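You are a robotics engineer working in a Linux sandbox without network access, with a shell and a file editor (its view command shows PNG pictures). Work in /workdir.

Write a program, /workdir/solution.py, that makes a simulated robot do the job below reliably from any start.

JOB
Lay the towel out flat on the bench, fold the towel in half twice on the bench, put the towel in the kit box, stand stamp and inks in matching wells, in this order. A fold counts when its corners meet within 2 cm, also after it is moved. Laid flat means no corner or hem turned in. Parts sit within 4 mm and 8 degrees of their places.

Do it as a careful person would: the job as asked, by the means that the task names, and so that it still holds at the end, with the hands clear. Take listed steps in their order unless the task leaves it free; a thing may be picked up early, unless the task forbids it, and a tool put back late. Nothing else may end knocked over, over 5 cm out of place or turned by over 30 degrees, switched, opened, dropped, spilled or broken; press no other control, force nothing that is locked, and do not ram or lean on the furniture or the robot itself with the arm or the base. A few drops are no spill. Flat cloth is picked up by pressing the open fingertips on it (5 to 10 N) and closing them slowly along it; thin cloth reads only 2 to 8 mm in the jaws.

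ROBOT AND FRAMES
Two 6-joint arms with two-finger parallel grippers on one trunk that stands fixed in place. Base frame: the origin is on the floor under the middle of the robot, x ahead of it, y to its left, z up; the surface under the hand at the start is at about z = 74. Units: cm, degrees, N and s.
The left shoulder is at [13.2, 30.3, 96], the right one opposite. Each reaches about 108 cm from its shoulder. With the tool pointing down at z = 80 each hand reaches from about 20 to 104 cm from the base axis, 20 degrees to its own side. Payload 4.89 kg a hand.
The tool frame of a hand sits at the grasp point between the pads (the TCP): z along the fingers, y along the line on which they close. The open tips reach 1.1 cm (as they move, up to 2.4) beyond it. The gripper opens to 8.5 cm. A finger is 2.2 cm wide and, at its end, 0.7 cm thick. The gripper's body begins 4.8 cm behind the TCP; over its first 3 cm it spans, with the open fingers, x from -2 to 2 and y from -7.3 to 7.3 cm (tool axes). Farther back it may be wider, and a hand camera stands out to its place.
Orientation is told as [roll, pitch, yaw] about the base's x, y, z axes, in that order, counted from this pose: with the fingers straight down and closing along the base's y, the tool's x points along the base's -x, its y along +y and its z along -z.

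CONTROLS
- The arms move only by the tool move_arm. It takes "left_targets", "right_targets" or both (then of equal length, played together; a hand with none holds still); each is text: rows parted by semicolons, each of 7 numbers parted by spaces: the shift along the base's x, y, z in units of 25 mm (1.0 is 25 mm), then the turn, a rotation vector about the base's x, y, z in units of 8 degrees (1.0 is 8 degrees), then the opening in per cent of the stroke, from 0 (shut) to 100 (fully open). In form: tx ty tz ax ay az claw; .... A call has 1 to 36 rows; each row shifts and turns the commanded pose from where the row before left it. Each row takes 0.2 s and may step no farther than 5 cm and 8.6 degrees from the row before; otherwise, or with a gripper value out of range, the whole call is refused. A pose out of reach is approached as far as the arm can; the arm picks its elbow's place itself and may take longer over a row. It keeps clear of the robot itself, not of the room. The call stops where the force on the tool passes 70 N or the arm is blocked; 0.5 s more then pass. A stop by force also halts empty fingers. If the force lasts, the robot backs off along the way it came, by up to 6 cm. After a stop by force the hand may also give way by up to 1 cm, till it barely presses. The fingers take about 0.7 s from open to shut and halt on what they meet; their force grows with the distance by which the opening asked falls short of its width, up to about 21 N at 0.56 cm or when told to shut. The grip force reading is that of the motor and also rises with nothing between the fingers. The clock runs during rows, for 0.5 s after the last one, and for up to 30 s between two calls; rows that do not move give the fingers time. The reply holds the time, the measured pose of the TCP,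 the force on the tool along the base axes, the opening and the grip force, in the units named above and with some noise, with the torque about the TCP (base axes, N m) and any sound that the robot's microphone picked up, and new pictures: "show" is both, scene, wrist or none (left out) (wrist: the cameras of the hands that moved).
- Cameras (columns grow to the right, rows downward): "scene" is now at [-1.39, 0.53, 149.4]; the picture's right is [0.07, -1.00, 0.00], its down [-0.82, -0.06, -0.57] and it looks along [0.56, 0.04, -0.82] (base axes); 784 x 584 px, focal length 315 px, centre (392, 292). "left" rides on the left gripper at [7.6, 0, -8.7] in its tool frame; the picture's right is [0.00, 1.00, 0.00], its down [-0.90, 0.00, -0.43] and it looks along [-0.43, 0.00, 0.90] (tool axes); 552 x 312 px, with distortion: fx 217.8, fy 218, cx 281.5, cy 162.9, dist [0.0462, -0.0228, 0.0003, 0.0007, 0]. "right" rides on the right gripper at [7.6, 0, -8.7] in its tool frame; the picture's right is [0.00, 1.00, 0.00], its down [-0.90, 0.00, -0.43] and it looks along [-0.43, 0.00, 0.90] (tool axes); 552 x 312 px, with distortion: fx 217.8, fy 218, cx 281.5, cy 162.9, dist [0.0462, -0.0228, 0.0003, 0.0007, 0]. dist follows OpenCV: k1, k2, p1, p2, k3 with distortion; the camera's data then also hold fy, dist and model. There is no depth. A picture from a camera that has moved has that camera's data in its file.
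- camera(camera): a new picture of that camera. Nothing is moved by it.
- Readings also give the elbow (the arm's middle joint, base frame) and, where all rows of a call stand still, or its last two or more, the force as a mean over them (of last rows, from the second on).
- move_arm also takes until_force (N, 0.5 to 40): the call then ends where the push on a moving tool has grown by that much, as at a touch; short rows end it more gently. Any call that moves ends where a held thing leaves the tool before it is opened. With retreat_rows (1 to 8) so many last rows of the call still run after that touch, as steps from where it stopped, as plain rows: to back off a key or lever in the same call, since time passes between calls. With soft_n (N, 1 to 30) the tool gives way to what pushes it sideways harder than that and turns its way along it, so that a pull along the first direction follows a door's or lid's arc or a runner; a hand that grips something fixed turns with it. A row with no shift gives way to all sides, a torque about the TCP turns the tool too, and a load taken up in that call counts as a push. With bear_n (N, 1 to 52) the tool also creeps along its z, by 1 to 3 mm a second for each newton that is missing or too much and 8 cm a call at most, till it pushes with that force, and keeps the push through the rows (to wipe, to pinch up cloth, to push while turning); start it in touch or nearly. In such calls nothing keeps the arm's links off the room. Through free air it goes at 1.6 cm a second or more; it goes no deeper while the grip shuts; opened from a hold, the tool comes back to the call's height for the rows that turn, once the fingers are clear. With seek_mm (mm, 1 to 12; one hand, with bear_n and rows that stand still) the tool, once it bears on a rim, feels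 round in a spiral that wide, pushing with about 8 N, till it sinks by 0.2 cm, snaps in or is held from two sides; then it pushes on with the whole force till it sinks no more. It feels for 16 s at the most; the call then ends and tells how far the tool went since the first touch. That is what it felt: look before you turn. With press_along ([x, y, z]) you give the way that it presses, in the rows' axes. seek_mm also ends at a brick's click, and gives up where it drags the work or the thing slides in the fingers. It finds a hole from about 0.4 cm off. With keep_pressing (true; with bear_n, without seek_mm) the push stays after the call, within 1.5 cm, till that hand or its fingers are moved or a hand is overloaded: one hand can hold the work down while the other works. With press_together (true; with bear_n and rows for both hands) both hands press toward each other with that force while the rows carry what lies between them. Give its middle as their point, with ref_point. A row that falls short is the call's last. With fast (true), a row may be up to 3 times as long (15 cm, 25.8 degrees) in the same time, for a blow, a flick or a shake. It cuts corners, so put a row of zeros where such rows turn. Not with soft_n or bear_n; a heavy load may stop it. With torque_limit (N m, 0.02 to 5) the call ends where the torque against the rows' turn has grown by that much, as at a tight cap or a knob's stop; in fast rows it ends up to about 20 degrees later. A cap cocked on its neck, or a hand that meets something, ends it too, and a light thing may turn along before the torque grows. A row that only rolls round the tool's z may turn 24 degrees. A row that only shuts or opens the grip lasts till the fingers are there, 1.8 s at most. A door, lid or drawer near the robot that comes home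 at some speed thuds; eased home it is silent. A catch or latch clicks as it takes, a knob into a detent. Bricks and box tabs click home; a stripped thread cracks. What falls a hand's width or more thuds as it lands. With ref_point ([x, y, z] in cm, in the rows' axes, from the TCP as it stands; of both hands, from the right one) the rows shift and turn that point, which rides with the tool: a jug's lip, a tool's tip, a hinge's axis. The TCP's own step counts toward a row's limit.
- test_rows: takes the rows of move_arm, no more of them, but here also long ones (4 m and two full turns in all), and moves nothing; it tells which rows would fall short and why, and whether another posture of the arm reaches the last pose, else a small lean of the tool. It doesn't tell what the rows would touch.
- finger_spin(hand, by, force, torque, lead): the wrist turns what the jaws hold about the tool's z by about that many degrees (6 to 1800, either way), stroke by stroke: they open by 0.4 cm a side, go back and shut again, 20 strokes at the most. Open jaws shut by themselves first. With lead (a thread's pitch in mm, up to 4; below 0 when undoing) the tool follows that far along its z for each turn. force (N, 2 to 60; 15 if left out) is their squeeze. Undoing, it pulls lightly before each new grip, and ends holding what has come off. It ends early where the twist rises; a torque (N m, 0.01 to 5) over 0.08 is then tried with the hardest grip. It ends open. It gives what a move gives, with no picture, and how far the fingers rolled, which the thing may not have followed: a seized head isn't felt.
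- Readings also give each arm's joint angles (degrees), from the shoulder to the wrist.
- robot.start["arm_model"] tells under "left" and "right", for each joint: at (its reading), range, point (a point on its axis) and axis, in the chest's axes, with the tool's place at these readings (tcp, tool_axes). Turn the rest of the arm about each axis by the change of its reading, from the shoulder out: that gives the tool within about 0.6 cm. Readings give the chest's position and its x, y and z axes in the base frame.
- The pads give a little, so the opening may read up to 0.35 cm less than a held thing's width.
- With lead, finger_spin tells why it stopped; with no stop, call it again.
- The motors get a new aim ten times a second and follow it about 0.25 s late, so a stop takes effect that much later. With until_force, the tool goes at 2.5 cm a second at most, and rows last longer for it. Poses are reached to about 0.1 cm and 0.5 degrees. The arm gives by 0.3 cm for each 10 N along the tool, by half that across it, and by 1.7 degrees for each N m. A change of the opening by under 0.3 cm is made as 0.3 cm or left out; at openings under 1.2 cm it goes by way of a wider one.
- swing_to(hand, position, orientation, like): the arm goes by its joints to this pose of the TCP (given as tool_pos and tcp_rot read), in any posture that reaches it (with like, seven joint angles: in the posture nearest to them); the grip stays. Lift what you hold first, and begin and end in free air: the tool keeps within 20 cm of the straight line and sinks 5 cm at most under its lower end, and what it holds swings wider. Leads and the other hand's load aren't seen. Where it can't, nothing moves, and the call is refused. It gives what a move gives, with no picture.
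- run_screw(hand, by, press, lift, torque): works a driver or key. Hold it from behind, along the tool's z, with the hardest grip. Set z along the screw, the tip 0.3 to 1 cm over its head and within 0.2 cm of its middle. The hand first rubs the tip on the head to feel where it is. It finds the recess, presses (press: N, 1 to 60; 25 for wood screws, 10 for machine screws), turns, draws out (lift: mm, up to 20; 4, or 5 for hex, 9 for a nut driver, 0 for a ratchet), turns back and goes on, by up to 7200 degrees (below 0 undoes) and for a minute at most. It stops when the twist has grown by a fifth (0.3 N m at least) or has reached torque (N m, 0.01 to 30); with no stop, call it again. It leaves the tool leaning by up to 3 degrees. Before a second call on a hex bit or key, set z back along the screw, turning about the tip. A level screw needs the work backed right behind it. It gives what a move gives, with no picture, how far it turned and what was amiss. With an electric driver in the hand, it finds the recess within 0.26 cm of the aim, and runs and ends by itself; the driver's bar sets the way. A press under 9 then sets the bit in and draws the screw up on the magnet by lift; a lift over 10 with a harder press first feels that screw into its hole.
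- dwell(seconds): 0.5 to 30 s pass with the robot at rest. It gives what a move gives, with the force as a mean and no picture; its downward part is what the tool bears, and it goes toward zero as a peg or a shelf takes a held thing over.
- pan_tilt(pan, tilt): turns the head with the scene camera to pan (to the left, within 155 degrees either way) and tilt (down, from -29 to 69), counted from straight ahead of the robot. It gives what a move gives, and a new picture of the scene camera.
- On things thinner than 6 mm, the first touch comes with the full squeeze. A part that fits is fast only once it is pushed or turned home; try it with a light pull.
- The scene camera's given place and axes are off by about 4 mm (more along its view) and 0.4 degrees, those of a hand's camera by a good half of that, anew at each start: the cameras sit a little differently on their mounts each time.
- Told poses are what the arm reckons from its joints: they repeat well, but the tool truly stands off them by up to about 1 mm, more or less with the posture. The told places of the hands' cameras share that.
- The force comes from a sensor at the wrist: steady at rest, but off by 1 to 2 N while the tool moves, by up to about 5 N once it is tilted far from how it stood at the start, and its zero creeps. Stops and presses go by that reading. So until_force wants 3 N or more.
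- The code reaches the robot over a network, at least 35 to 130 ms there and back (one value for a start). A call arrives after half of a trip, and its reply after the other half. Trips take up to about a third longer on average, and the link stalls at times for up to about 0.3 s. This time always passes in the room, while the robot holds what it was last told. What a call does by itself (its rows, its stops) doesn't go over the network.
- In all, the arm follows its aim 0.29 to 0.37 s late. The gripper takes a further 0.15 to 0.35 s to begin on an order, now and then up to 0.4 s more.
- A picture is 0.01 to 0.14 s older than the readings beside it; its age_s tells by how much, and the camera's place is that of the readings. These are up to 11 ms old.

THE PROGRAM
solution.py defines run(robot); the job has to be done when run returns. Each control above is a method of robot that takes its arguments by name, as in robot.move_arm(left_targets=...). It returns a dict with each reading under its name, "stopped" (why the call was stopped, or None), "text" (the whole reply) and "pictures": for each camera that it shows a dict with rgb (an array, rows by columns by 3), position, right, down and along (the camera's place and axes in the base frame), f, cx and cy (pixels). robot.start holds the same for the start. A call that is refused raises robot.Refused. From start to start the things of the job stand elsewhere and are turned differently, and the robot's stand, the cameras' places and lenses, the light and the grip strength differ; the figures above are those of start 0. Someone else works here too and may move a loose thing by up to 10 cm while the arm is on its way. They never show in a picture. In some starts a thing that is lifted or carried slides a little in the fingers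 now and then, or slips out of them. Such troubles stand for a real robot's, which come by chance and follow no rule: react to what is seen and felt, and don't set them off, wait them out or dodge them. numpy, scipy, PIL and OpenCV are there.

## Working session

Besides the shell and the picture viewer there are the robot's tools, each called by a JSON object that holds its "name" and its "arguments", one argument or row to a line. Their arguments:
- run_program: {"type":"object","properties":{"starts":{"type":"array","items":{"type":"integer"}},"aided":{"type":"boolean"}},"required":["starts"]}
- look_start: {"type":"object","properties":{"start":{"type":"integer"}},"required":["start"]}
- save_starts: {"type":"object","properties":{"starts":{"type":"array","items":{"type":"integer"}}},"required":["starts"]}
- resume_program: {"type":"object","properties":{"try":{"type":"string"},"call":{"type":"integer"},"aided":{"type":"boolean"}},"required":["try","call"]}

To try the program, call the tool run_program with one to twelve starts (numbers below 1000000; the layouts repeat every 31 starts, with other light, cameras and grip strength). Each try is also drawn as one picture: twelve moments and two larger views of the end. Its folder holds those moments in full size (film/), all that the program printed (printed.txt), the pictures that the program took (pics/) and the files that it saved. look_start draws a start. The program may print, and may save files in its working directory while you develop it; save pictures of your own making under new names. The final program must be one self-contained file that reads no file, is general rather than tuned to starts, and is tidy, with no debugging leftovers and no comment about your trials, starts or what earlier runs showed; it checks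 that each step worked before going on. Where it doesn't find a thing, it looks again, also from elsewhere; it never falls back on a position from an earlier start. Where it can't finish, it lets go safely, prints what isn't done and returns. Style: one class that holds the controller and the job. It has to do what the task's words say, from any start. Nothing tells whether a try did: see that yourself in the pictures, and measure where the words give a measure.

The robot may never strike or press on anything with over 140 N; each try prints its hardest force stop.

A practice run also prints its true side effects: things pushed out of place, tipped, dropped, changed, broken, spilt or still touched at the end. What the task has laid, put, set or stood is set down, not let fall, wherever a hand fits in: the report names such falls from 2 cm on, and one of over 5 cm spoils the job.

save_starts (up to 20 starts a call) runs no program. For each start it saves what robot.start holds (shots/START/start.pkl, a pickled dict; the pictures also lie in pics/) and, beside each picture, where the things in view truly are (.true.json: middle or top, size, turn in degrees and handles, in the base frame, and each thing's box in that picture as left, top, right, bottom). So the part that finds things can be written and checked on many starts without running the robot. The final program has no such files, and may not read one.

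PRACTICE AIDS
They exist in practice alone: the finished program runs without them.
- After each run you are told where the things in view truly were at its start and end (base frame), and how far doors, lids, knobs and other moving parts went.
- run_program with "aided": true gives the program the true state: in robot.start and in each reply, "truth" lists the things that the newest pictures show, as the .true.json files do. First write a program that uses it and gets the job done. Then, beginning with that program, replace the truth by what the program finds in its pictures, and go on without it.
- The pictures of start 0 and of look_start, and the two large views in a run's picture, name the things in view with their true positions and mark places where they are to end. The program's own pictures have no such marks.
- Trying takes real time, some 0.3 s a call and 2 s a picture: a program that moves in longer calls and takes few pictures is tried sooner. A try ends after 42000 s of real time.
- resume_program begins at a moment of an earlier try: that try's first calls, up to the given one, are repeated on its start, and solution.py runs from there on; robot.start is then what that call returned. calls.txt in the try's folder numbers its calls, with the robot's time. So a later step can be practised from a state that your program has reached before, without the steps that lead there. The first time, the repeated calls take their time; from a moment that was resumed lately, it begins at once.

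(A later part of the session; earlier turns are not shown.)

```bash
cd /workdir && python3 - <<'EOF'
import glob,re,numpy as np
R={'f1':[],'f2':[]}
for f in sorted(glob.glob('runs/15[3-9]*/log.txt')):
    g=None; seen=0
    for l in open(f):
        if l.startswith('>> PLAN') and float(re.search(r'span (\S+)',l)[1])>30: seen=0
        m=re.match(r'>> K (f[12])\.see .*\| ([\d.]+)/([\d.]+) \|',l)
        if m: g=m
        m=re.match(r'>> V (f[12]) \d+ sides (.*) miss (.*) stray (\S+)',l)
        if m and g:
            seen+=1
            if m[1]=='f1' and seen!=2: continue
            s=np.sort(np.array(m[2].split(),float)); L=47.3 if m[1]=='f1' else 23.65; e=abs(s-[17.2,17.2,L,L])
            v=(e[:2].max(),e[2:].max(),max(map(float,m[3].split()+[m[4]])))
            if max(v)<2.3: R[m[1]].append((float(g[2]),*v))
for k,r in R.items(): print(k,' '.join('%.1f:(%.1f %.1f %.1f)'%x for x in sorted(r) if x[0]>1.45 or max(x[1],x[3])>.85 or x[2]>1.1).replace('0.','.'),len(r))
EOF
awk '$1>=236 && $1<=246' runs/159_start303/log.txt | cut -c1-190; grep PLAN runs/159_start303/log.txt | head -1; cat src/70_parts.py; cat dev/lint.py | head -20
```

```text
f1 .4:(.1 .6 .9) .4:(.4 1.0 1.4) .7:(.4 .1 1.1) 1.3:(.5 .6 1.2) 2.3:(.5 1.1 .8) 2.5:(.8 1.0 .6) 3.7:(2.1 1.6 1.3) 4.6:(.2 1.8 2.0) 4.7:(.1 .5 .6) 38
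f2 .8:(1.0 .5 .8) 1.0:(.6 1.2 .5) 1.0:(1.0 1.0 .6) 1.1:(1.5 1.0 1.1) 1.5:(.4 .7 .4) 1.5:(.6 .6 .5) 1.5:(.9 1.1 .8) 1.6:(.5 .8 .9) 1.6:(1.0 .4 1.2) 1.7:(.4 1.4 1.2) 1.9:(1.5 .7 1.5) 2.0:(1.4 .9 1.1) 2.2:(1.1 .9 .7) 2.6:(1.5 .9 1.5) 2.8:(1.3 1.2 1.5) 2.9:(.6 .7 1.0) 2.9:(1.1 1.4 1.5) 6.8:(2.1 1.4 .9) 29
236 t531 r1342 fold_lengthwise/pick_up/pinch_ridge  l[81.1,45.3,76.5,-92.4,-0.1,0.2] F[-1.0,0.3,1.0] w4.59 r[79.4,2.5,76.6,-92.5,-0.1,0.1] F[0.5,0.5,0.2] w4.65 
237 t533 r1345 pick_up/pinch_ridge/settle  l[81.1,45.4,73.9,-92.3,-0.1,0.2] F[-1.5,1.2,2.0] w4.59 stopped in row 10 (left hand): the force on the tool changed by as much as was asked; the 
238 t536 r1350 pick_up/pinch_ridge/settle  r[79.4,2.5,73.9,-92.5,-0.1,0.0] F[0.6,0.2,1.2] w4.65 stopped in row 10 (right hand): the force on the tool changed by as much as was asked; the
239 t543 r1373 pick_up/pinch_ridge/stroke  l[81.1,45.4,74.1,-92.3,0.0,0.2] F[-2.5,-0.6,10.1] w0.25 r[79.4,2.5,74.1,-92.5,0.3,-0.2] F[-1.3,-0.9,10.7] w0.25 
240 t546 r1384 fold_lengthwise/pick_up/play  l[81.1,45.3,75.6,-92.4,0.0,0.1] F[-0.3,0.0,0.6] w0.25 r[79.4,2.5,75.5,-92.4,0.2,-0.2] F[0.3,0.6,-0.7] w0.25 
241 t548 r1392 stow_towel/fold_lengthwise/fly  l[81.1,45.3,80.0,-92.4,0.0,0.1] F[-0.6,0.2,0.0] w0.25 r[79.4,2.6,80.0,-92.5,-0.2,0.3] F[0.6,-0.1,-0.5] w0.25 
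242 t554 r1414 fold_lengthwise/fly/carry  l[51.9,44.7,90.8,-90.0,-0.2,-0.2] F[0.1,-0.1,0.9] w0.25 r[52.1,1.3,90.8,-89.7,-0.2,-0.3] F[0.9,0.4,-0.2] w0.25 
243 t560 r1437 fly/draw_down/carry  l[73.9,44.7,75.4,-90.3,-30.0,0.2] F[-0.8,0.8,1.0] w0.25 r[73.8,1.3,75.3,-90.2,-19.8,0.4] F[1.6,0.7,0.7] w0.25 
244 t561 r1441 fly/release_ridge/set_jaws  l[73.9,44.7,75.4,-90.3,-30.0,0.2] F[-0.8,0.9,1.5] w1.85 r[73.8,1.3,75.3,-90.2,-19.8,0.4] F[1.4,0.3,0.8] w1.85 
245 t564 r1447 fold_lengthwise/fly/release_ridge  l[73.9,56.7,87.0,-89.9,-15.2,-0.0] F[-0.3,0.5,0.3] w1.85 r[73.8,-10.8,87.0,-90.4,-10.1,0.1] F[1.3,0.0,0.1] w1.85 
246 t570 r1450 find_box/views_over/travel  r[73.5,-28.9,102.5,90.4,-0.2,0.1] F[1.0,0.2,-0.8] w1.85 
>> PLAN brink [80.2, 23.9, -2.4]>[74,23,0] c3.5 sense 1/0 span 42.9 drop 14.8 [-90,0,0,30] [-90,0,0,20]
    # ------------------------------------------------------------------ stamp and inks

    def view_from(self, point, height, yaw):
        """A picture by the right hand, with its camera straight above a point."""
        pose = self.at(point + 7.6 * self.toward(yaw), BENCH_Z + height, yaw)
        self.travel({"right": pose}, over=BENCH_Z + min(height, 12))
        return self.picture("right")

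    def edge_slopes(self, picture, grid):
        """Softly normalised brightness gradients on a level plane, away from the pots."""
        rgb, valid = self.sample(picture, grid.points)
        inked = np.max([self.ink_strength(rgb, ink) for ink in INKS], axis=0) > 0
        usable = ndimage.binary_erosion(valid & ~self.tidied(inked, 10), iterations=3)
        light = cv2.GaussianBlur(np.log(rgb.sum(axis=2) + 30), (0, 0), 0.08 / grid.cell)
        slopes = np.dstack(np.gradient(light, grid.cell)) * usable[..., None]
        return slopes / (np.linalg.norm(slopes, axis=2, keepdims=True) + 0.15)

    def stamp_in(self, pictures, near, half):
        """Middle and yaw of the stamp: where block, knob and green dot fit in all pictures."""
        cell, yaws = 0.1, np.arange(-45, 45, 3)
        dot, block, knob = (self.grid_around(near, half, cell, TRAY_Z + height)
                            for height in (1.5, BLOCK_HEIGHT, STAMP_HEIGHT - 0.9))

        def beside(layer, by):
            shift = np.float32([[1, 0, -by[1] / cell], [0, 1, -by[0] / cell]])
            return cv2.warpAffine(np.float32(layer), shift, layer.shape[::-1])

        def square_fit(slopes, yaw):
            sides = []
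            for out in (self.toward(yaw), self.toward(yaw + 90)):
                end = np.round(17 * self.leftward(out)[::-1]).astype(int)
                line = cv2.line(np.zeros((41, 41), np.float32), 20 - end, 20 + end, 1)
                edge = np.sqrt(abs(cv2.filter2D(slopes @ out, -1, line / line.sum())))
                sides += [beside(edge, sign * STAMP_SIDE / 2 * out) for sign in (-1, 1)]
            return np.mean(sides, axis=0) ** 2

        fit, green = 0.0, 0.0
        for picture in pictures:
            slopes = self.edge_slopes(picture, knob)
            fit += np.mean([beside(abs(slopes @ out) - abs(slopes @ self.leftward(out)),
                                   KNOB_RADIUS * out)
                            for out in map(self.toward, range(0, 360, 15))], axis=0)
            slopes = self.edge_slopes(picture, block)
            fit = fit + np.array([square_fit(slopes, yaw) for yaw in yaws])
            rgb, valid = self.sample(picture, dot.points)
            mask = valid & (self.ink_strength(cv2.blur(rgb, (3, 3)), "green") > -0.15)
            pots = cv2.dilate(np.uint8(self.tidied(mask, 13)), self.disc(12)) > 0
            green = np.maximum(green, cv2.blur(np.float32(mask & ~pots), (9, 9)))
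        fit = fit / len(pictures) + 0.3 * np.array(
            [np.max([beside(green, STAMP_SIDE / 2 * self.toward(yaw + turn))
                     for turn in (0, 90, 180, 270)], axis=0) for yaw in yaws])
        fit[:, self.depth_in_box(block.points) > -1] = 0
        best = np.unravel_index(fit.argmax(), fit.shape)
        return (block.points[best[1:]][:2], yaws[best[0]], fit[best])

    def find_stamp(self):
        near = self.parts["stamp"]
        for height, half in ((10, 9), (16, 16), (10, 9)):
            pictures = [self.view_from(near + aside, height, 90.0)
                        for aside in ((6, -9), (-6, -9), (0, -1))]
            middle, yaw, fit = self.stamp_in(pictures, near, half)
            if fit > 0.68:
                if self.gap(middle, near) < 3:
                    return middle, yaw
                near = middle
        raise RuntimeError("the stamp was not found")

    def find_pot(self, ink):
        near = self.parts[ink]
        for height, yaw in ((9, 0.0), (28, 90.0), (9, 0.0), (38, 45.0), (9, 0.0)):
            picture = self.view_from(near - (height > 9) * 6 * self.toward(yaw), height, yaw)
            grid = self.grid_around(near, height, 0.04 if height == 9 else 0.1, TRAY_Z + POT_HEIGHT)
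            cap = self.round_things(picture, grid, ink, CAP_RADIUS, False)
            if cap is not None:
                if height == 9 and self.gap(cap, near) < 1.2:
                    return cap
                near = cap
        raise RuntimeError(f"the {ink} pot was not found")

    def find_well(self, name):
        """Look straight down on a well's ring; the stamp's well lies beyond the red one."""
        for _ in range(3):
            ink = "red" if name == "stamp" else name
            ring = self.box.wells[ink]
            picture = self.view_from(ring, 9, self.heading(self.box.along))
            found = self.round_things(picture, self.grid_around(ring, 5, 0.03, WELL_Z), ink,
                                      RING_RADIUS, True)
            if found is not None and self.gap(found, ring) < 0.6:
                return self.box.wells[name] + found - ring
            self.find_box()
        raise RuntimeError(f"the well for the {name} was not found")

    def finger_room(self, name, yaw):
        """How far from a part's middle the fingers are clear of other parts and box walls."""
        for reach in np.arange(2.0, 5.0, 0.2):
            fingers = self.parts[name] + np.outer([-reach, reach], self.toward(yaw + 90))
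            if (abs(self.depth_in_box(fingers)).min() < 0.5
                    or any(self.gap(finger, place) < 2.1 for finger in fingers
                           for other, place in self.parts.items() if other != name)):
                break
        return reach

    def clasp(self, point, height, yaw, size, play=2.0):
        """Come down round a part and shut the right hand.  True if it feels the right size."""
        pose = self.at(point, TRAY_Z + height, yaw)
        self.travel({"right": self.shifted(pose, z=TRAY_Z + 7)}, over=TRAY_Z + 7, opening=size + play)
        return self.move({"right": [pose]}, step=1.0, until_force=5) and self.squeeze(size)

    def squeeze(self, size):
        openings = [*np.linspace(self.opening["right"], size - 0.6, 6)[1:], 0, 0]
        self.opening["right"] = 0.0
        self.send({"right": [[0, 0, 0.004 * (-1) ** row, 0, 0, 0, 100 * opening / STROKE]
                             for row, opening in enumerate(openings)]})
        return abs(self.width("right") - size + 0.05) < 0.3

    def let_go_of_part(self, z=TRAY_Z + 9):
        self.set_jaws(["right"], min(self.width("right") + 0.7, STROKE))
        self.go({"right": [self.shifted(self.pose("right"), z=z)]}, step=2.0)

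    def pick_stamp(self):
        """Square the block to the hand, then grip the knob with the tips resting on the block."""
        self.parts["stamp"], yaw = self.find_stamp()
        upright = self.heading(self.box.along)
        yaw = upright + self.wrap(yaw - upright, 90)
        yaw, crosswise = sorted((yaw, yaw + 90), key=lambda a: -min(self.finger_room("stamp", a), 3.8))
        if self.finger_room("stamp", crosswise) > 3.1:
            self.clasp(self.parts["stamp"], 1.6, crosswise, STAMP_SIDE, play=1.1)
            self.parts["stamp"] = self.pose("right")[:2]
            self.let_go_of_part()
        if not self.clasp(self.parts["stamp"], 1.2, yaw, STAMP_SIDE):
            return False
        pose = self.pose("right")
        self.let_go_of_part(TRAY_Z + BLOCK_HEIGHT + 0.9)
        self.set_jaws(["right"], 2 * KNOB_RADIUS + 0.45)
        self.move({"right": [self.shifted(pose, z=TRAY_Z + BLOCK_HEIGHT - 0.8)]}, step=0.2, until_force=3)
        return self.squeeze(2 * KNOB_RADIUS)

    def pick_pot(self, ink):
        self.parts[ink] = self.find_pot(ink)
        yaw = max(self.heading(self.box.along) + np.array([0, 20, -20, 45, -45, 90]),
                  key=lambda a: min(self.finger_room(ink, a), 3.8))
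        return self.clasp(self.parts[ink], GRIP_HEIGHT[ink], yaw, 2 * CAP_RADIUS)

    def set_down(self, name, goal):
        """Carry the held part just clear of all else, and lower it until it touches."""
        start = self.pose("right")
        way = np.linspace(start[:2], goal[:2], 20)
        tops = [PART_HEIGHT[other] for other, place in self.parts.items()
                if other != name and np.linalg.norm(way - place, axis=1).min() < 5.2]
        z = TRAY_Z + GRIP_HEIGHT[name] + max([BOX_DEPTH, *tops]) + 1.3
        self.go({"right": [self.shifted(start, z=z)]}, step=2.0)
        self.go({"right": [self.shifted(goal, z=z)]}, step=3.0)
        self.move({"right": [self.shifted(goal, z=goal[2] + 2.5), self.shifted(goal, z=goal[2] - 0.8)]},
                  step=0.35, until_force=3.5)

    def insert(self, name, well):
        """Put the held part into its well; if it won't go in, put it back where it stood."""
        home = self.pose("right")
        deep = TRAY_Z + GRIP_HEIGHT[name] + 0.8
        self.set_down(name, self.at(well, TRAY_Z + GRIP_HEIGHT[name], self.heading(self.box.along)))
        if self.pose("right")[2] > deep:
            self.send({"right": [[0] * 7] * 3}, bear_n=6, seek_mm=3)
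        if self.pose("right")[2] > deep:
            self.set_down(name, home)
            return False
        self.parts[name] = self.pose("right")[:2]
        return True

    def top_felt(self, point, expected):
        """The height at which the shut fingertips meet something under them."""
        pose = self.at(point, expected + 2.6, self.pose("right")[3])
        self.go({"right": [pose]}, opening=0.0)
        self.move({"right": [self.shifted(pose, z=expected - 0.8)]}, step=0.3, until_force=4)
        felt = self.pose("right")[2]
        self.go({"right": [self.shifted(pose, z=BENCH_Z + 10)]})
        return felt

    def seat(self, name):
        """Stand the stamp or a pot in its well, and feel that it is down."""
        top = TRAY_Z + PART_HEIGHT[name]
        for _ in range(5):
            self.opening["right"] = STROKE
            well = self.find_well(name)
            held = self.pick_stamp() if name == "stamp" else self.pick_pot(name)
            try:
                placed = held and self.insert(name, well)
            except RuntimeError:
                placed, self.parts[name] = False, self.pose("right")[:2]
            self.let_go_of_part()
            if placed and abs(self.top_felt(self.parts[name], top) - top) < 0.3:
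                self.done.append(name)
                return
        raise RuntimeError(f"the {name} is not in its well")

import ast,re,sys,inspect
sys.path.insert(0,'/workdir/dev'); import core
src=open('/workdir/dev/core.py').read(); T=ast.parse(src); K=core.KitJob
attrs={n.attr for n in ast.walk(T) if isinstance(n,ast.Attribute) and isinstance(n.ctx,ast.Store)}
for n in ast.walk(T):
    if isinstance(n,ast.Attribute) and isinstance(n.value,ast.Name) and n.value.id=='self' and n.attr not in attrs and not hasattr(K,n.attr): print('missing',n.attr,n.lineno)
    if isinstance(n,ast.Call) and isinstance(n.func,ast.Attribute) and getattr(n.func.value,'id','')=='self' and hasattr(K,n.func.attr) and not any(isinstance(a,ast.Starred) for a in n.args):
        st=isinstance(vars(K).get(n.func.attr),staticmethod)
        try: inspect.signature(getattr(K,n.func.attr)).bind(*[0]*(len(n.args)+(not st)),**{k.arg:0 for k in n.keywords if k.arg})
        except TypeError as e: print('sig',n.func.attr,n.lineno,e)
    if isinstance(n,ast.Name) and n.id.isupper() and not hasattr(core,n.id): print('undefined',n.id)
for name in [*vars(K),*vars(core)]:
    if not name.startswith('__') and len(re.findall(r'\b'+name+r'\b',src))<2: print('unused',name)
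print(len(src.split('\n')),'lines;',sum(len(l)>100 for l in src.split('\n')),'long')
```

```bash
cd /workdir && cat > tmp/e3.py <<'EOF'
import sys; sys.path.insert(0,'dev')
from ed import *
import re
H,S,T,M,F='00_head.py','40_towel_see.py','50_towel_hold.py','55_smooth.py','60_fold.py'
old=open('src_bak_157/55_smooth.py').read()
for name in('pressings','shove'):
    method(M,name,re.search(r'    def '+name+r'\(.*?\n(?=\n    def |\n*\Z)',old,re.S)[0])
sub(H,'SLANTS = (0, -18, 18)           # by which hands lean apart that work close together\n','')
sub(H,'4: 2.8}','4: 1.9}')
sub(H,'4 * (-0.2, -0.2, 0.3)          #','3 * (-0.2, -0.2, 0.1, 0.4)     #')
sub(H,'STRIP_TOLERANCE = (1.2, 2.2, 2.2)\nPAD_TOLERANCE = (1.55, 1.65, 1.25)','STRIP_TOLERANCE = (0.9, 1.6, 1.6)\nPAD_TOLERANCE = (1.3, 1.55, 1.25)\nBOXED_TOLERANCE = (1.55, 1.65, 1.25)')
sub(H,'TOWEL_TIME = 1600.0 ','TOWEL_TIME = 2900.0 ')
sub(H,'HOVER =','FLAT_TOLERANCE = 0.92           # a corner that lacks more than this may be turned in\nHOVER =')
method(F,'fits',''); method(F,'neatened','')
method(F,'checked','''
    def checked(self, shape, long, tolerance):
        """The outline of the folded towel, which has to be a clean rectangle of this length."""
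        if (self.misfit(shape, PAD_SHORT, long) > tolerance).any():
            raise RuntimeError("its corners don't meet")
        return shape
''')
sub(F,'''        self.find_box()
        shape = self.neatened(plan)''','''        self.find_box()
        shape = self.checked(self.find_towel(36), PAD_LONG, BOXED_TOLERANCE)''')
sub(F,'self.neatened(plan)','self.checked(self.find_towel(36), PAD_LONG, PAD_TOLERANCE)')
method(M,'smooth_out','''
    def smooth_out(self, shape):
        """Sweep out turned edges while that helps.  Gives the new outline."""
        before = np.inf
        while True:
            shape = self.scan(shape)
            flaws = self.flaws_over(shape, 0.75) if self.lies_open(shape) else []
            total = sum(flaw.size for flaw in flaws)
            if not 0 < total < 0.85 * before:
                return shape
            self.iron(flaws)
            before = total

    def lies_flat(self, shape, curl):
        """Whether nothing is turned in.  An edge that only curls upward may lack up to `curl`."""
        if not self.lies_open(shape):
            return False
        flaws = self.flaws_over(shape, FLAT_TOLERANCE)
        return all(flaw.depth < curl for flaw in flaws) and all(map(self.curls_up, flaws))

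    def curls_up(self, flaw):
        """Whether an edge that falls short points outward: seen from inside, it fills its place."""
        hand, yaw = self.hands_for(flaw)[0], self.wrap(self.heading(flaw.out) + 90, 180)
        self.travel({hand: self.overhead(hand, flaw.point - 17 * flaw.out, yaw)}, opening=STROKE)
        shape = self.silhouette([self.picture(hand)], flaw.point, 13, 0.07)
        return shape is not None and self.depth_in(shape.outline, flaw.point) > -0.5

    def hands_for(self, flaw):
        return HANDS if (flaw.point - self.site.centre) @ self.site.left > 0 else HANDS[::-1]

    def flaws_over(self, shape, size):
        return [flaw for flaw in self.flaws_of(shape) if flaw.size > size]
''')
sub(M,'''            leftish = (flaw.point - self.site.centre) @ self.site.left > 0
            for hand in HANDS if leftish else HANDS[::-1]:
''','''            for hand in self.hands_for(flaw):
''')
sub(S,'''    @staticmethod
    def evened_corners''','''    @staticmethod
    def depth_in(polygon, point):
        return cv2.pointPolygonTest(np.float32(polygon), (float(point[0]), float(point[1])), True)

    @staticmethod
    def evened_corners''')
sub(S,'cv2.pointPolygonTest(np.float32(corners), tuple(point), True)','self.depth_in(corners, point)')
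sub(T,'cv2.pointPolygonTest(np.float32(shape.outline), tuple(track[0]), True)','self.depth_in(shape.outline, track[0])')
sub(T,'areas, tolerance, draws = [], 0.95, 0','areas, curl, draws = [], 1.3, 0')
sub(T,'''                    shape, flat = self.smooth_out(shape, tolerance)
                    if flat:
                        return self.square_up(shape)
                    tolerance, folded = min(tolerance + 0.04, 1.25), False
''','''                    shape = self.smooth_out(shape)
                    if self.lies_flat(shape, curl):
                        return self.square_up(shape)
                    curl, folded = min(curl + 0.15, 2.0), False
''')
# progress reports
sub(H,'''            shape = self.lay_flat(folded)
            try:
                self.box_towel(self.fold_across(self.fold_lengthwise(shape)))
                self.done.append("towel")
            except RuntimeError as trouble:
                print(f"Beginning the towel again: {trouble}.")
''','''            shape = self.lay_flat(folded)
            self.report("The towel lies flat")
            try:
                crease = self.fold_lengthwise(shape)
                self.report("The towel is folded once")
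                crease = self.fold_across(crease)
                self.report("The towel is folded twice")
                self.box_towel(crease)
                self.report("The towel is in the box")
                self.done.append("towel")
            except RuntimeError as trouble:
                self.report(f"Beginning the towel again: {trouble}")
''')
sub(H,'''        print("Not done: " + ", ".join(undone) if undone else "The job is done.")

    @staticmethod
    def attempt(step, *arguments):''','''        self.report("Not done: " + ", ".join(undone) if undone else "The job is done")

    def report(self, text):
        print(f"{self.state['time']:.0f} s: {text}.")

    def attempt(self, step, *arguments):''')
sub(H,'print(f"Given up: {trouble}.")','self.report(f"Given up: {trouble}")')
EOF
python3 tmp/e3.py && dev/build.sh && python3 dev/lint.py && cd src && awk 'length>108 {print FILENAME":"FNR":"$0}' *.py | sed -E 's/^(..)[a-z_]*\.py/\1/'; python3 -c "import black" ; python3 -c "import pyflakes"; sed -n 30,82p 00_head.py
```

```text
2304 lines; 112 long
00:67:OVER_BRINK = ((1, 7, 1, 2, 0), (1, 6, 0.45, 0, 0), (0.6, 3, 0.37, 0, 20), (0.25, 3, 0, 2.5, 30), (0, 0, 0, 1.3, 30))
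00:68:OVER_WALL = ((1, 7, 1, 1.5, 0), (1, 0, 1, -0.5, 0), (0.2, 0, 0.36, 0, 0), (0, -0.8, 0, 1.3, 0), (0, 0, 0, 1.3, 30))
10:155:        if joints.spare < 0.9 or before is not None and abs(joints.twist - self.posture(hand, before).twist) > 180:
20:53:        link = [(half - 0.8, short + 3.5), (3.0 + 1.28 * half, short + 4.5 - 0.3 * half), (half + 4.2, 9), (-0.1, 9)]
40:132:            self.travel({hand: self.overhead(hand, corner.point + corner.aside, self.site.angle - 90 * SIDE[hand])
50:181:        if any(pose[2] > BENCH_Z + (20 if self.elbow_room(pose[:2]) > 22 else 5) for pose in poses.values()):
50:289:                {hand: self.changed(tip, point=tip.point - tip.out) for hand, tip in tips.items()}, bite, held)
50:383:            track = tip.point + depth * self.unit((1 - share) * way - share * tip.out) + np.outer((0, 6), way)
50:426:            self.iron([SimpleNamespace(point=place, depth=1.0, out=self.unit(SIDE[hand] * berth.left - berth.ahead))
50:433:            return SimpleNamespace(middle=self.on_site(ahead, left) + (PAD_SHORT - drop) * self.toward(angle),
50:434:                                   ahead=self.toward(angle), left=self.toward(angle + 90), turn=turn, drop=drop)
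50:441:                twist = self.posture(hand, self.at(tips[0], BENCH_Z, 0.0)).twist + grip.last_yaw + berth.turn
50:449:                    for change in product(range(-42, 43, 7), range(-6, 16, 3), range(-6, 10, 3))), key=trouble)
50:457:            farthest = self.allowed(hand, self.at(place, BENCH_Z + berth.drop + 4.3, grip.hung_yaw + berth.turn))
50:458:            paths[hand] = [self.raised(self.shifted(farthest, ahead * berth.ahead), up) for ahead, up in FLING]
55:53:            room > 1.0 and all(self.plan_pair(pair, -side) for side, pair in self.corners_of(shape).items()))
55:139:        stands = self.cheapest({hand: list(self.pressings(hand, track)) for hand, track in tracks.items()}, 0.0)
60:27:                               layers=layers, sense=int(layers == 4), width=width, depth=depth, sidestep=0.0, hem=1,
60:74:                                         self.heading(-SIDE[hand] * way)) for hand in HANDS}, opening=STROKE)
60:77:        return self.out_to_hem(self.changed(self.crease_of(shape, crease.heading, 2), sense=crease.sense), shape)
60:94:            self.travel({hand: self.raised(stand.pose, 2.6) for hand, stand in stands.items()}, opening=WIDE_OPENING)
60:104:            yield SimpleNamespace(pose=pose, cost=np.hypot(*pose[4:6]) + abs(pose - self.pose(hand))[3:].sum() / 2)
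60:155:        return [SimpleNamespace(end=self.box.bay + (BAY_REACH - CREASE_BITES[4]) * way, heading=self.heading(way),
60:156:                                floor=TRAY_Z, profile=OVER_WALL[skip:], trouble=6.0 * skip + self.drift(way))
60:168:        ends = (brink - crease.drop - 2.5 - crease.layers) * out + np.outer(np.arange(-60, 60), self.leftward(out))
60:176:                yield from self.rated(crease, ends, self.heading(way), OVER_WALL, crease.drop - 2, 1 + self.drift(way))
60:184:            yield from self.rated(crease, ends, crease.heading + turn, WITH_SWING, crease.drop + 12, trouble)
60:231:            cost = (bend / 12) ** 2 + ((tilt - wish) / (45 - abs(wish) / 2)) ** 2 + ((tilt - grip.tilt) / 70) ** 2
60:239:            upright = self.at(line[:2] + grip.offset * along, line[2], line[3] + grip.turn, grip.lean * along)
60:255:        under = lines[:, :2] + np.multiply.outer(np.linspace(-0.5, 0.5, 7) * crease.span, self.toward(lines[:, 3] + 90).T)
60:271:                    sequel = self.easiest_lift(self.crease_after(plan), min(budget - plan.cost, 25.0), False)
60:290:            cost = berth.trouble + 2 * self.strain(first) + (turn / 120) ** 2 + 4.0 * (sense == -crease.sense)
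60:294:                holds.append(self.cheapest({hand: list(self.posed(hand, self.next_leanings(grip, line[4]), line))
60:348:        swings = {hand: [high + (low - high) * [ahead, ahead, down, ahead, ahead, ahead] for ahead, down in SWING]
60:370:        self.go({hand: [self.shifted(pose, z=BENCH_Z + 3)] for hand, pose in poses.items()}, opening=opening)
ROOM = (15.0, 135.0, -105.0, 115.0)     # x and y bounds of the bench map
WOOD = np.array([1.17, 1.0, 0.815])     # the bench's colour in a balanced picture
WOOD_WARMTH = 0.35

TOWEL_LONG, TOWEL_SHORT = 47.3, 34.4
TOWEL_AREA = TOWEL_LONG * TOWEL_SHORT
TOWEL_DIAGONAL = float(np.hypot(TOWEL_LONG, TOWEL_SHORT))
PAD_LONG, PAD_SHORT = TOWEL_LONG / 2, TOWEL_SHORT / 2      # the towel, folded twice
FIRM = 0.135                    # jaws narrower than this hold cloth by its very edge
DOUBLED = 0.225                 # jaws wider than this hold more than one layer
FOURFOLD = (0.34, 0.85)         # jaws between these widths hold a ridge of two layers
OUTLINE_STEP = 0.2
PATCH = np.array(list(product(np.linspace(-0.5, 0.5, 9), repeat=2)))    # points all over a unit square
BITES = (2.6, 3.0, 3.8, 4.8)    # how much of a corner a pinch takes in, try after try
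TOP_BITE = 3.3                  # a pinch this small takes only the top layer
TRAIL_WIDTHS = (7, 10, 13, 14, 14, 12, 10, 8, 6)    # room beside a trailed towel, tail to head
FLING = ((-24, 0), (-16, 0), (-8, 0), (0, 0), (0, -2), (-7, -9), (-14, -17), (-17, -20))    # ahead, up
FLAT_TOLERANCE = 0.92           # a corner that lacks more than this may be turned in
HOVER = 0.12                    # of a smoothing finger above the cloth
GRIP_INSETS = {1: 2.2, 2: 1.4, 4: 1.6}      # of a pinch from the end of a crease, by the towel's layers
HEM_INSETS = 3 * (-0.2, -0.2, 0.1, 0.4)     # a pinch on two hems takes only their very edge
RIDGE_OPENING, WIDE_OPENING, RIDGE_FORCE = 4.6, 8.2, 10
CREASE_BITES = {1: 2.3, 2: 2.1, 4: 1.9}     # how much of a crease is in the jaws, by the towel's layers
PAD_THICKNESS = 0.3
# How far the outline of the folded towel may be from its rectangle: in width, length and corners.
ROUGH_TOLERANCE = (3.0, 5.0, 2.6)
STRIP_TOLERANCE = (0.9, 1.6, 1.6)
PAD_TOLERANCE = (1.3, 1.55, 1.25)
BOXED_TOLERANCE = (1.55, 1.65, 1.25)
TOWEL_TIME = 2900.0             # no new attempt at flattening the towel begins after this
DABS = np.arange(-6.6, 6.7, 2.2)            # along each half of the first fold
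DAB_INSET = 1.3                 # of a dab from the edge of a fold
TAUTNESS = {1: 0.014, 2: 0.010, 4: -0.006}  # by this share a carried crease is stretched
BAY_REACH = 13.1                # from the middle of the bay to where the last crease comes to lie
BRINK_ROOM = 28.0               # cloth can hang before a bench that is this far from the robot
# How a lifted crease comes down.  Each stage gives the way still to go and the height, both as
# a share of the hanging length and some cm, and then the tilt of the hands.
OVER_BRINK = ((1, 7, 1, 2, 0), (1, 6, 0.45, 0, 0), (0.6, 3, 0.37, 0, 20), (0.25, 3, 0, 2.5, 30), (0, 0, 0, 1.3, 30))
OVER_WALL = ((1, 7, 1, 1.5, 0), (1, 0, 1, -0.5, 0), (0.2, 0, 0.36, 0, 0), (0, -0.8, 0, 1.3, 0), (0, 0, 0, 1.3, 30))
WITH_SWING = ((1, 15, 1, 2, 0), (1, -3, 1, -6, 15), (0, 0, 0, 1.2, 30))
SWING = ((0.39, 0), (0, 0), (0.5, 0.125), (1, 1))      # shares ahead and down

WELL_PITCH, STAMP_PITCH = 5.4, 5.8
WELL_Z = BENCH_Z + 2.3          # top of the insert that holds the wells
RING_RADIUS = 2.47
CAP_RADIUS = 1.8
POT_HEIGHT = 4.9
STAMP_SIDE, BLOCK_HEIGHT, STAMP_HEIGHT = 3.8, 2.7, 6.3
KNOB_RADIUS = 1.28
TRAY_Z = BENCH_Z + 0.5          # floor of the tray, and of the box
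BOX_HALF, BOX_DEPTH = 14.5, 3.1
BAY_HALVES = np.array([13.8, 10.5])     # of the box's compartment for the towel
INKS = ("red", "yellow", "green", "blue")Traceback (most recent call last):
  File "<string>", line 1, in <module>
    import black
ModuleNotFoundError: No module named 'black'
Traceback (most recent call last):
  File "<string>", line 1, in <module>
    import pyflakes
ModuleNotFoundError: No module named 'pyflakes'
```

```bash
cd /workdir && wc -l src/*.py solution.py && cd src && awk 'length>108 {print FILENAME":"FNR":"length}' *.py | wc -l
```

```text
   205 src/00_head.py
   320 src/10_arm.py
   165 src/20_see.py
   223 src/30_survey.py
   208 src/40_towel_see.py
   462 src/50_towel_hold.py
   146 src/55_smooth.py
   377 src/60_fold.py
   194 src/70_parts.py
     3 src/80_run.py
  2303 solution.py
  4606 total
35
```

```bash
cd /workdir && dev/build.sh && python3 dev/lint.py; time OMP_NUM_THREADS=1 timeout 200 python3 tmp/fake.py 6 2>&1 | tail -20
```

```text
2304 lines; 112 long
6 [70,24] 152 20 2.9 | brink[64,24,0] c2.2 s10 9s [0,0][30,30] | brink[72,10,0] c1.4 s11 6s [0,7][30,30] | wall[75,-16,0] c0.3 s11 2s [0,0][10,10]
real	0m20.644s
user	0m20.021s
sys	0m0.425s
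```

```bash
cd /workdir && cat src/80_run.py
```

```text
def run(robot):
    KitJob(robot).work()
```

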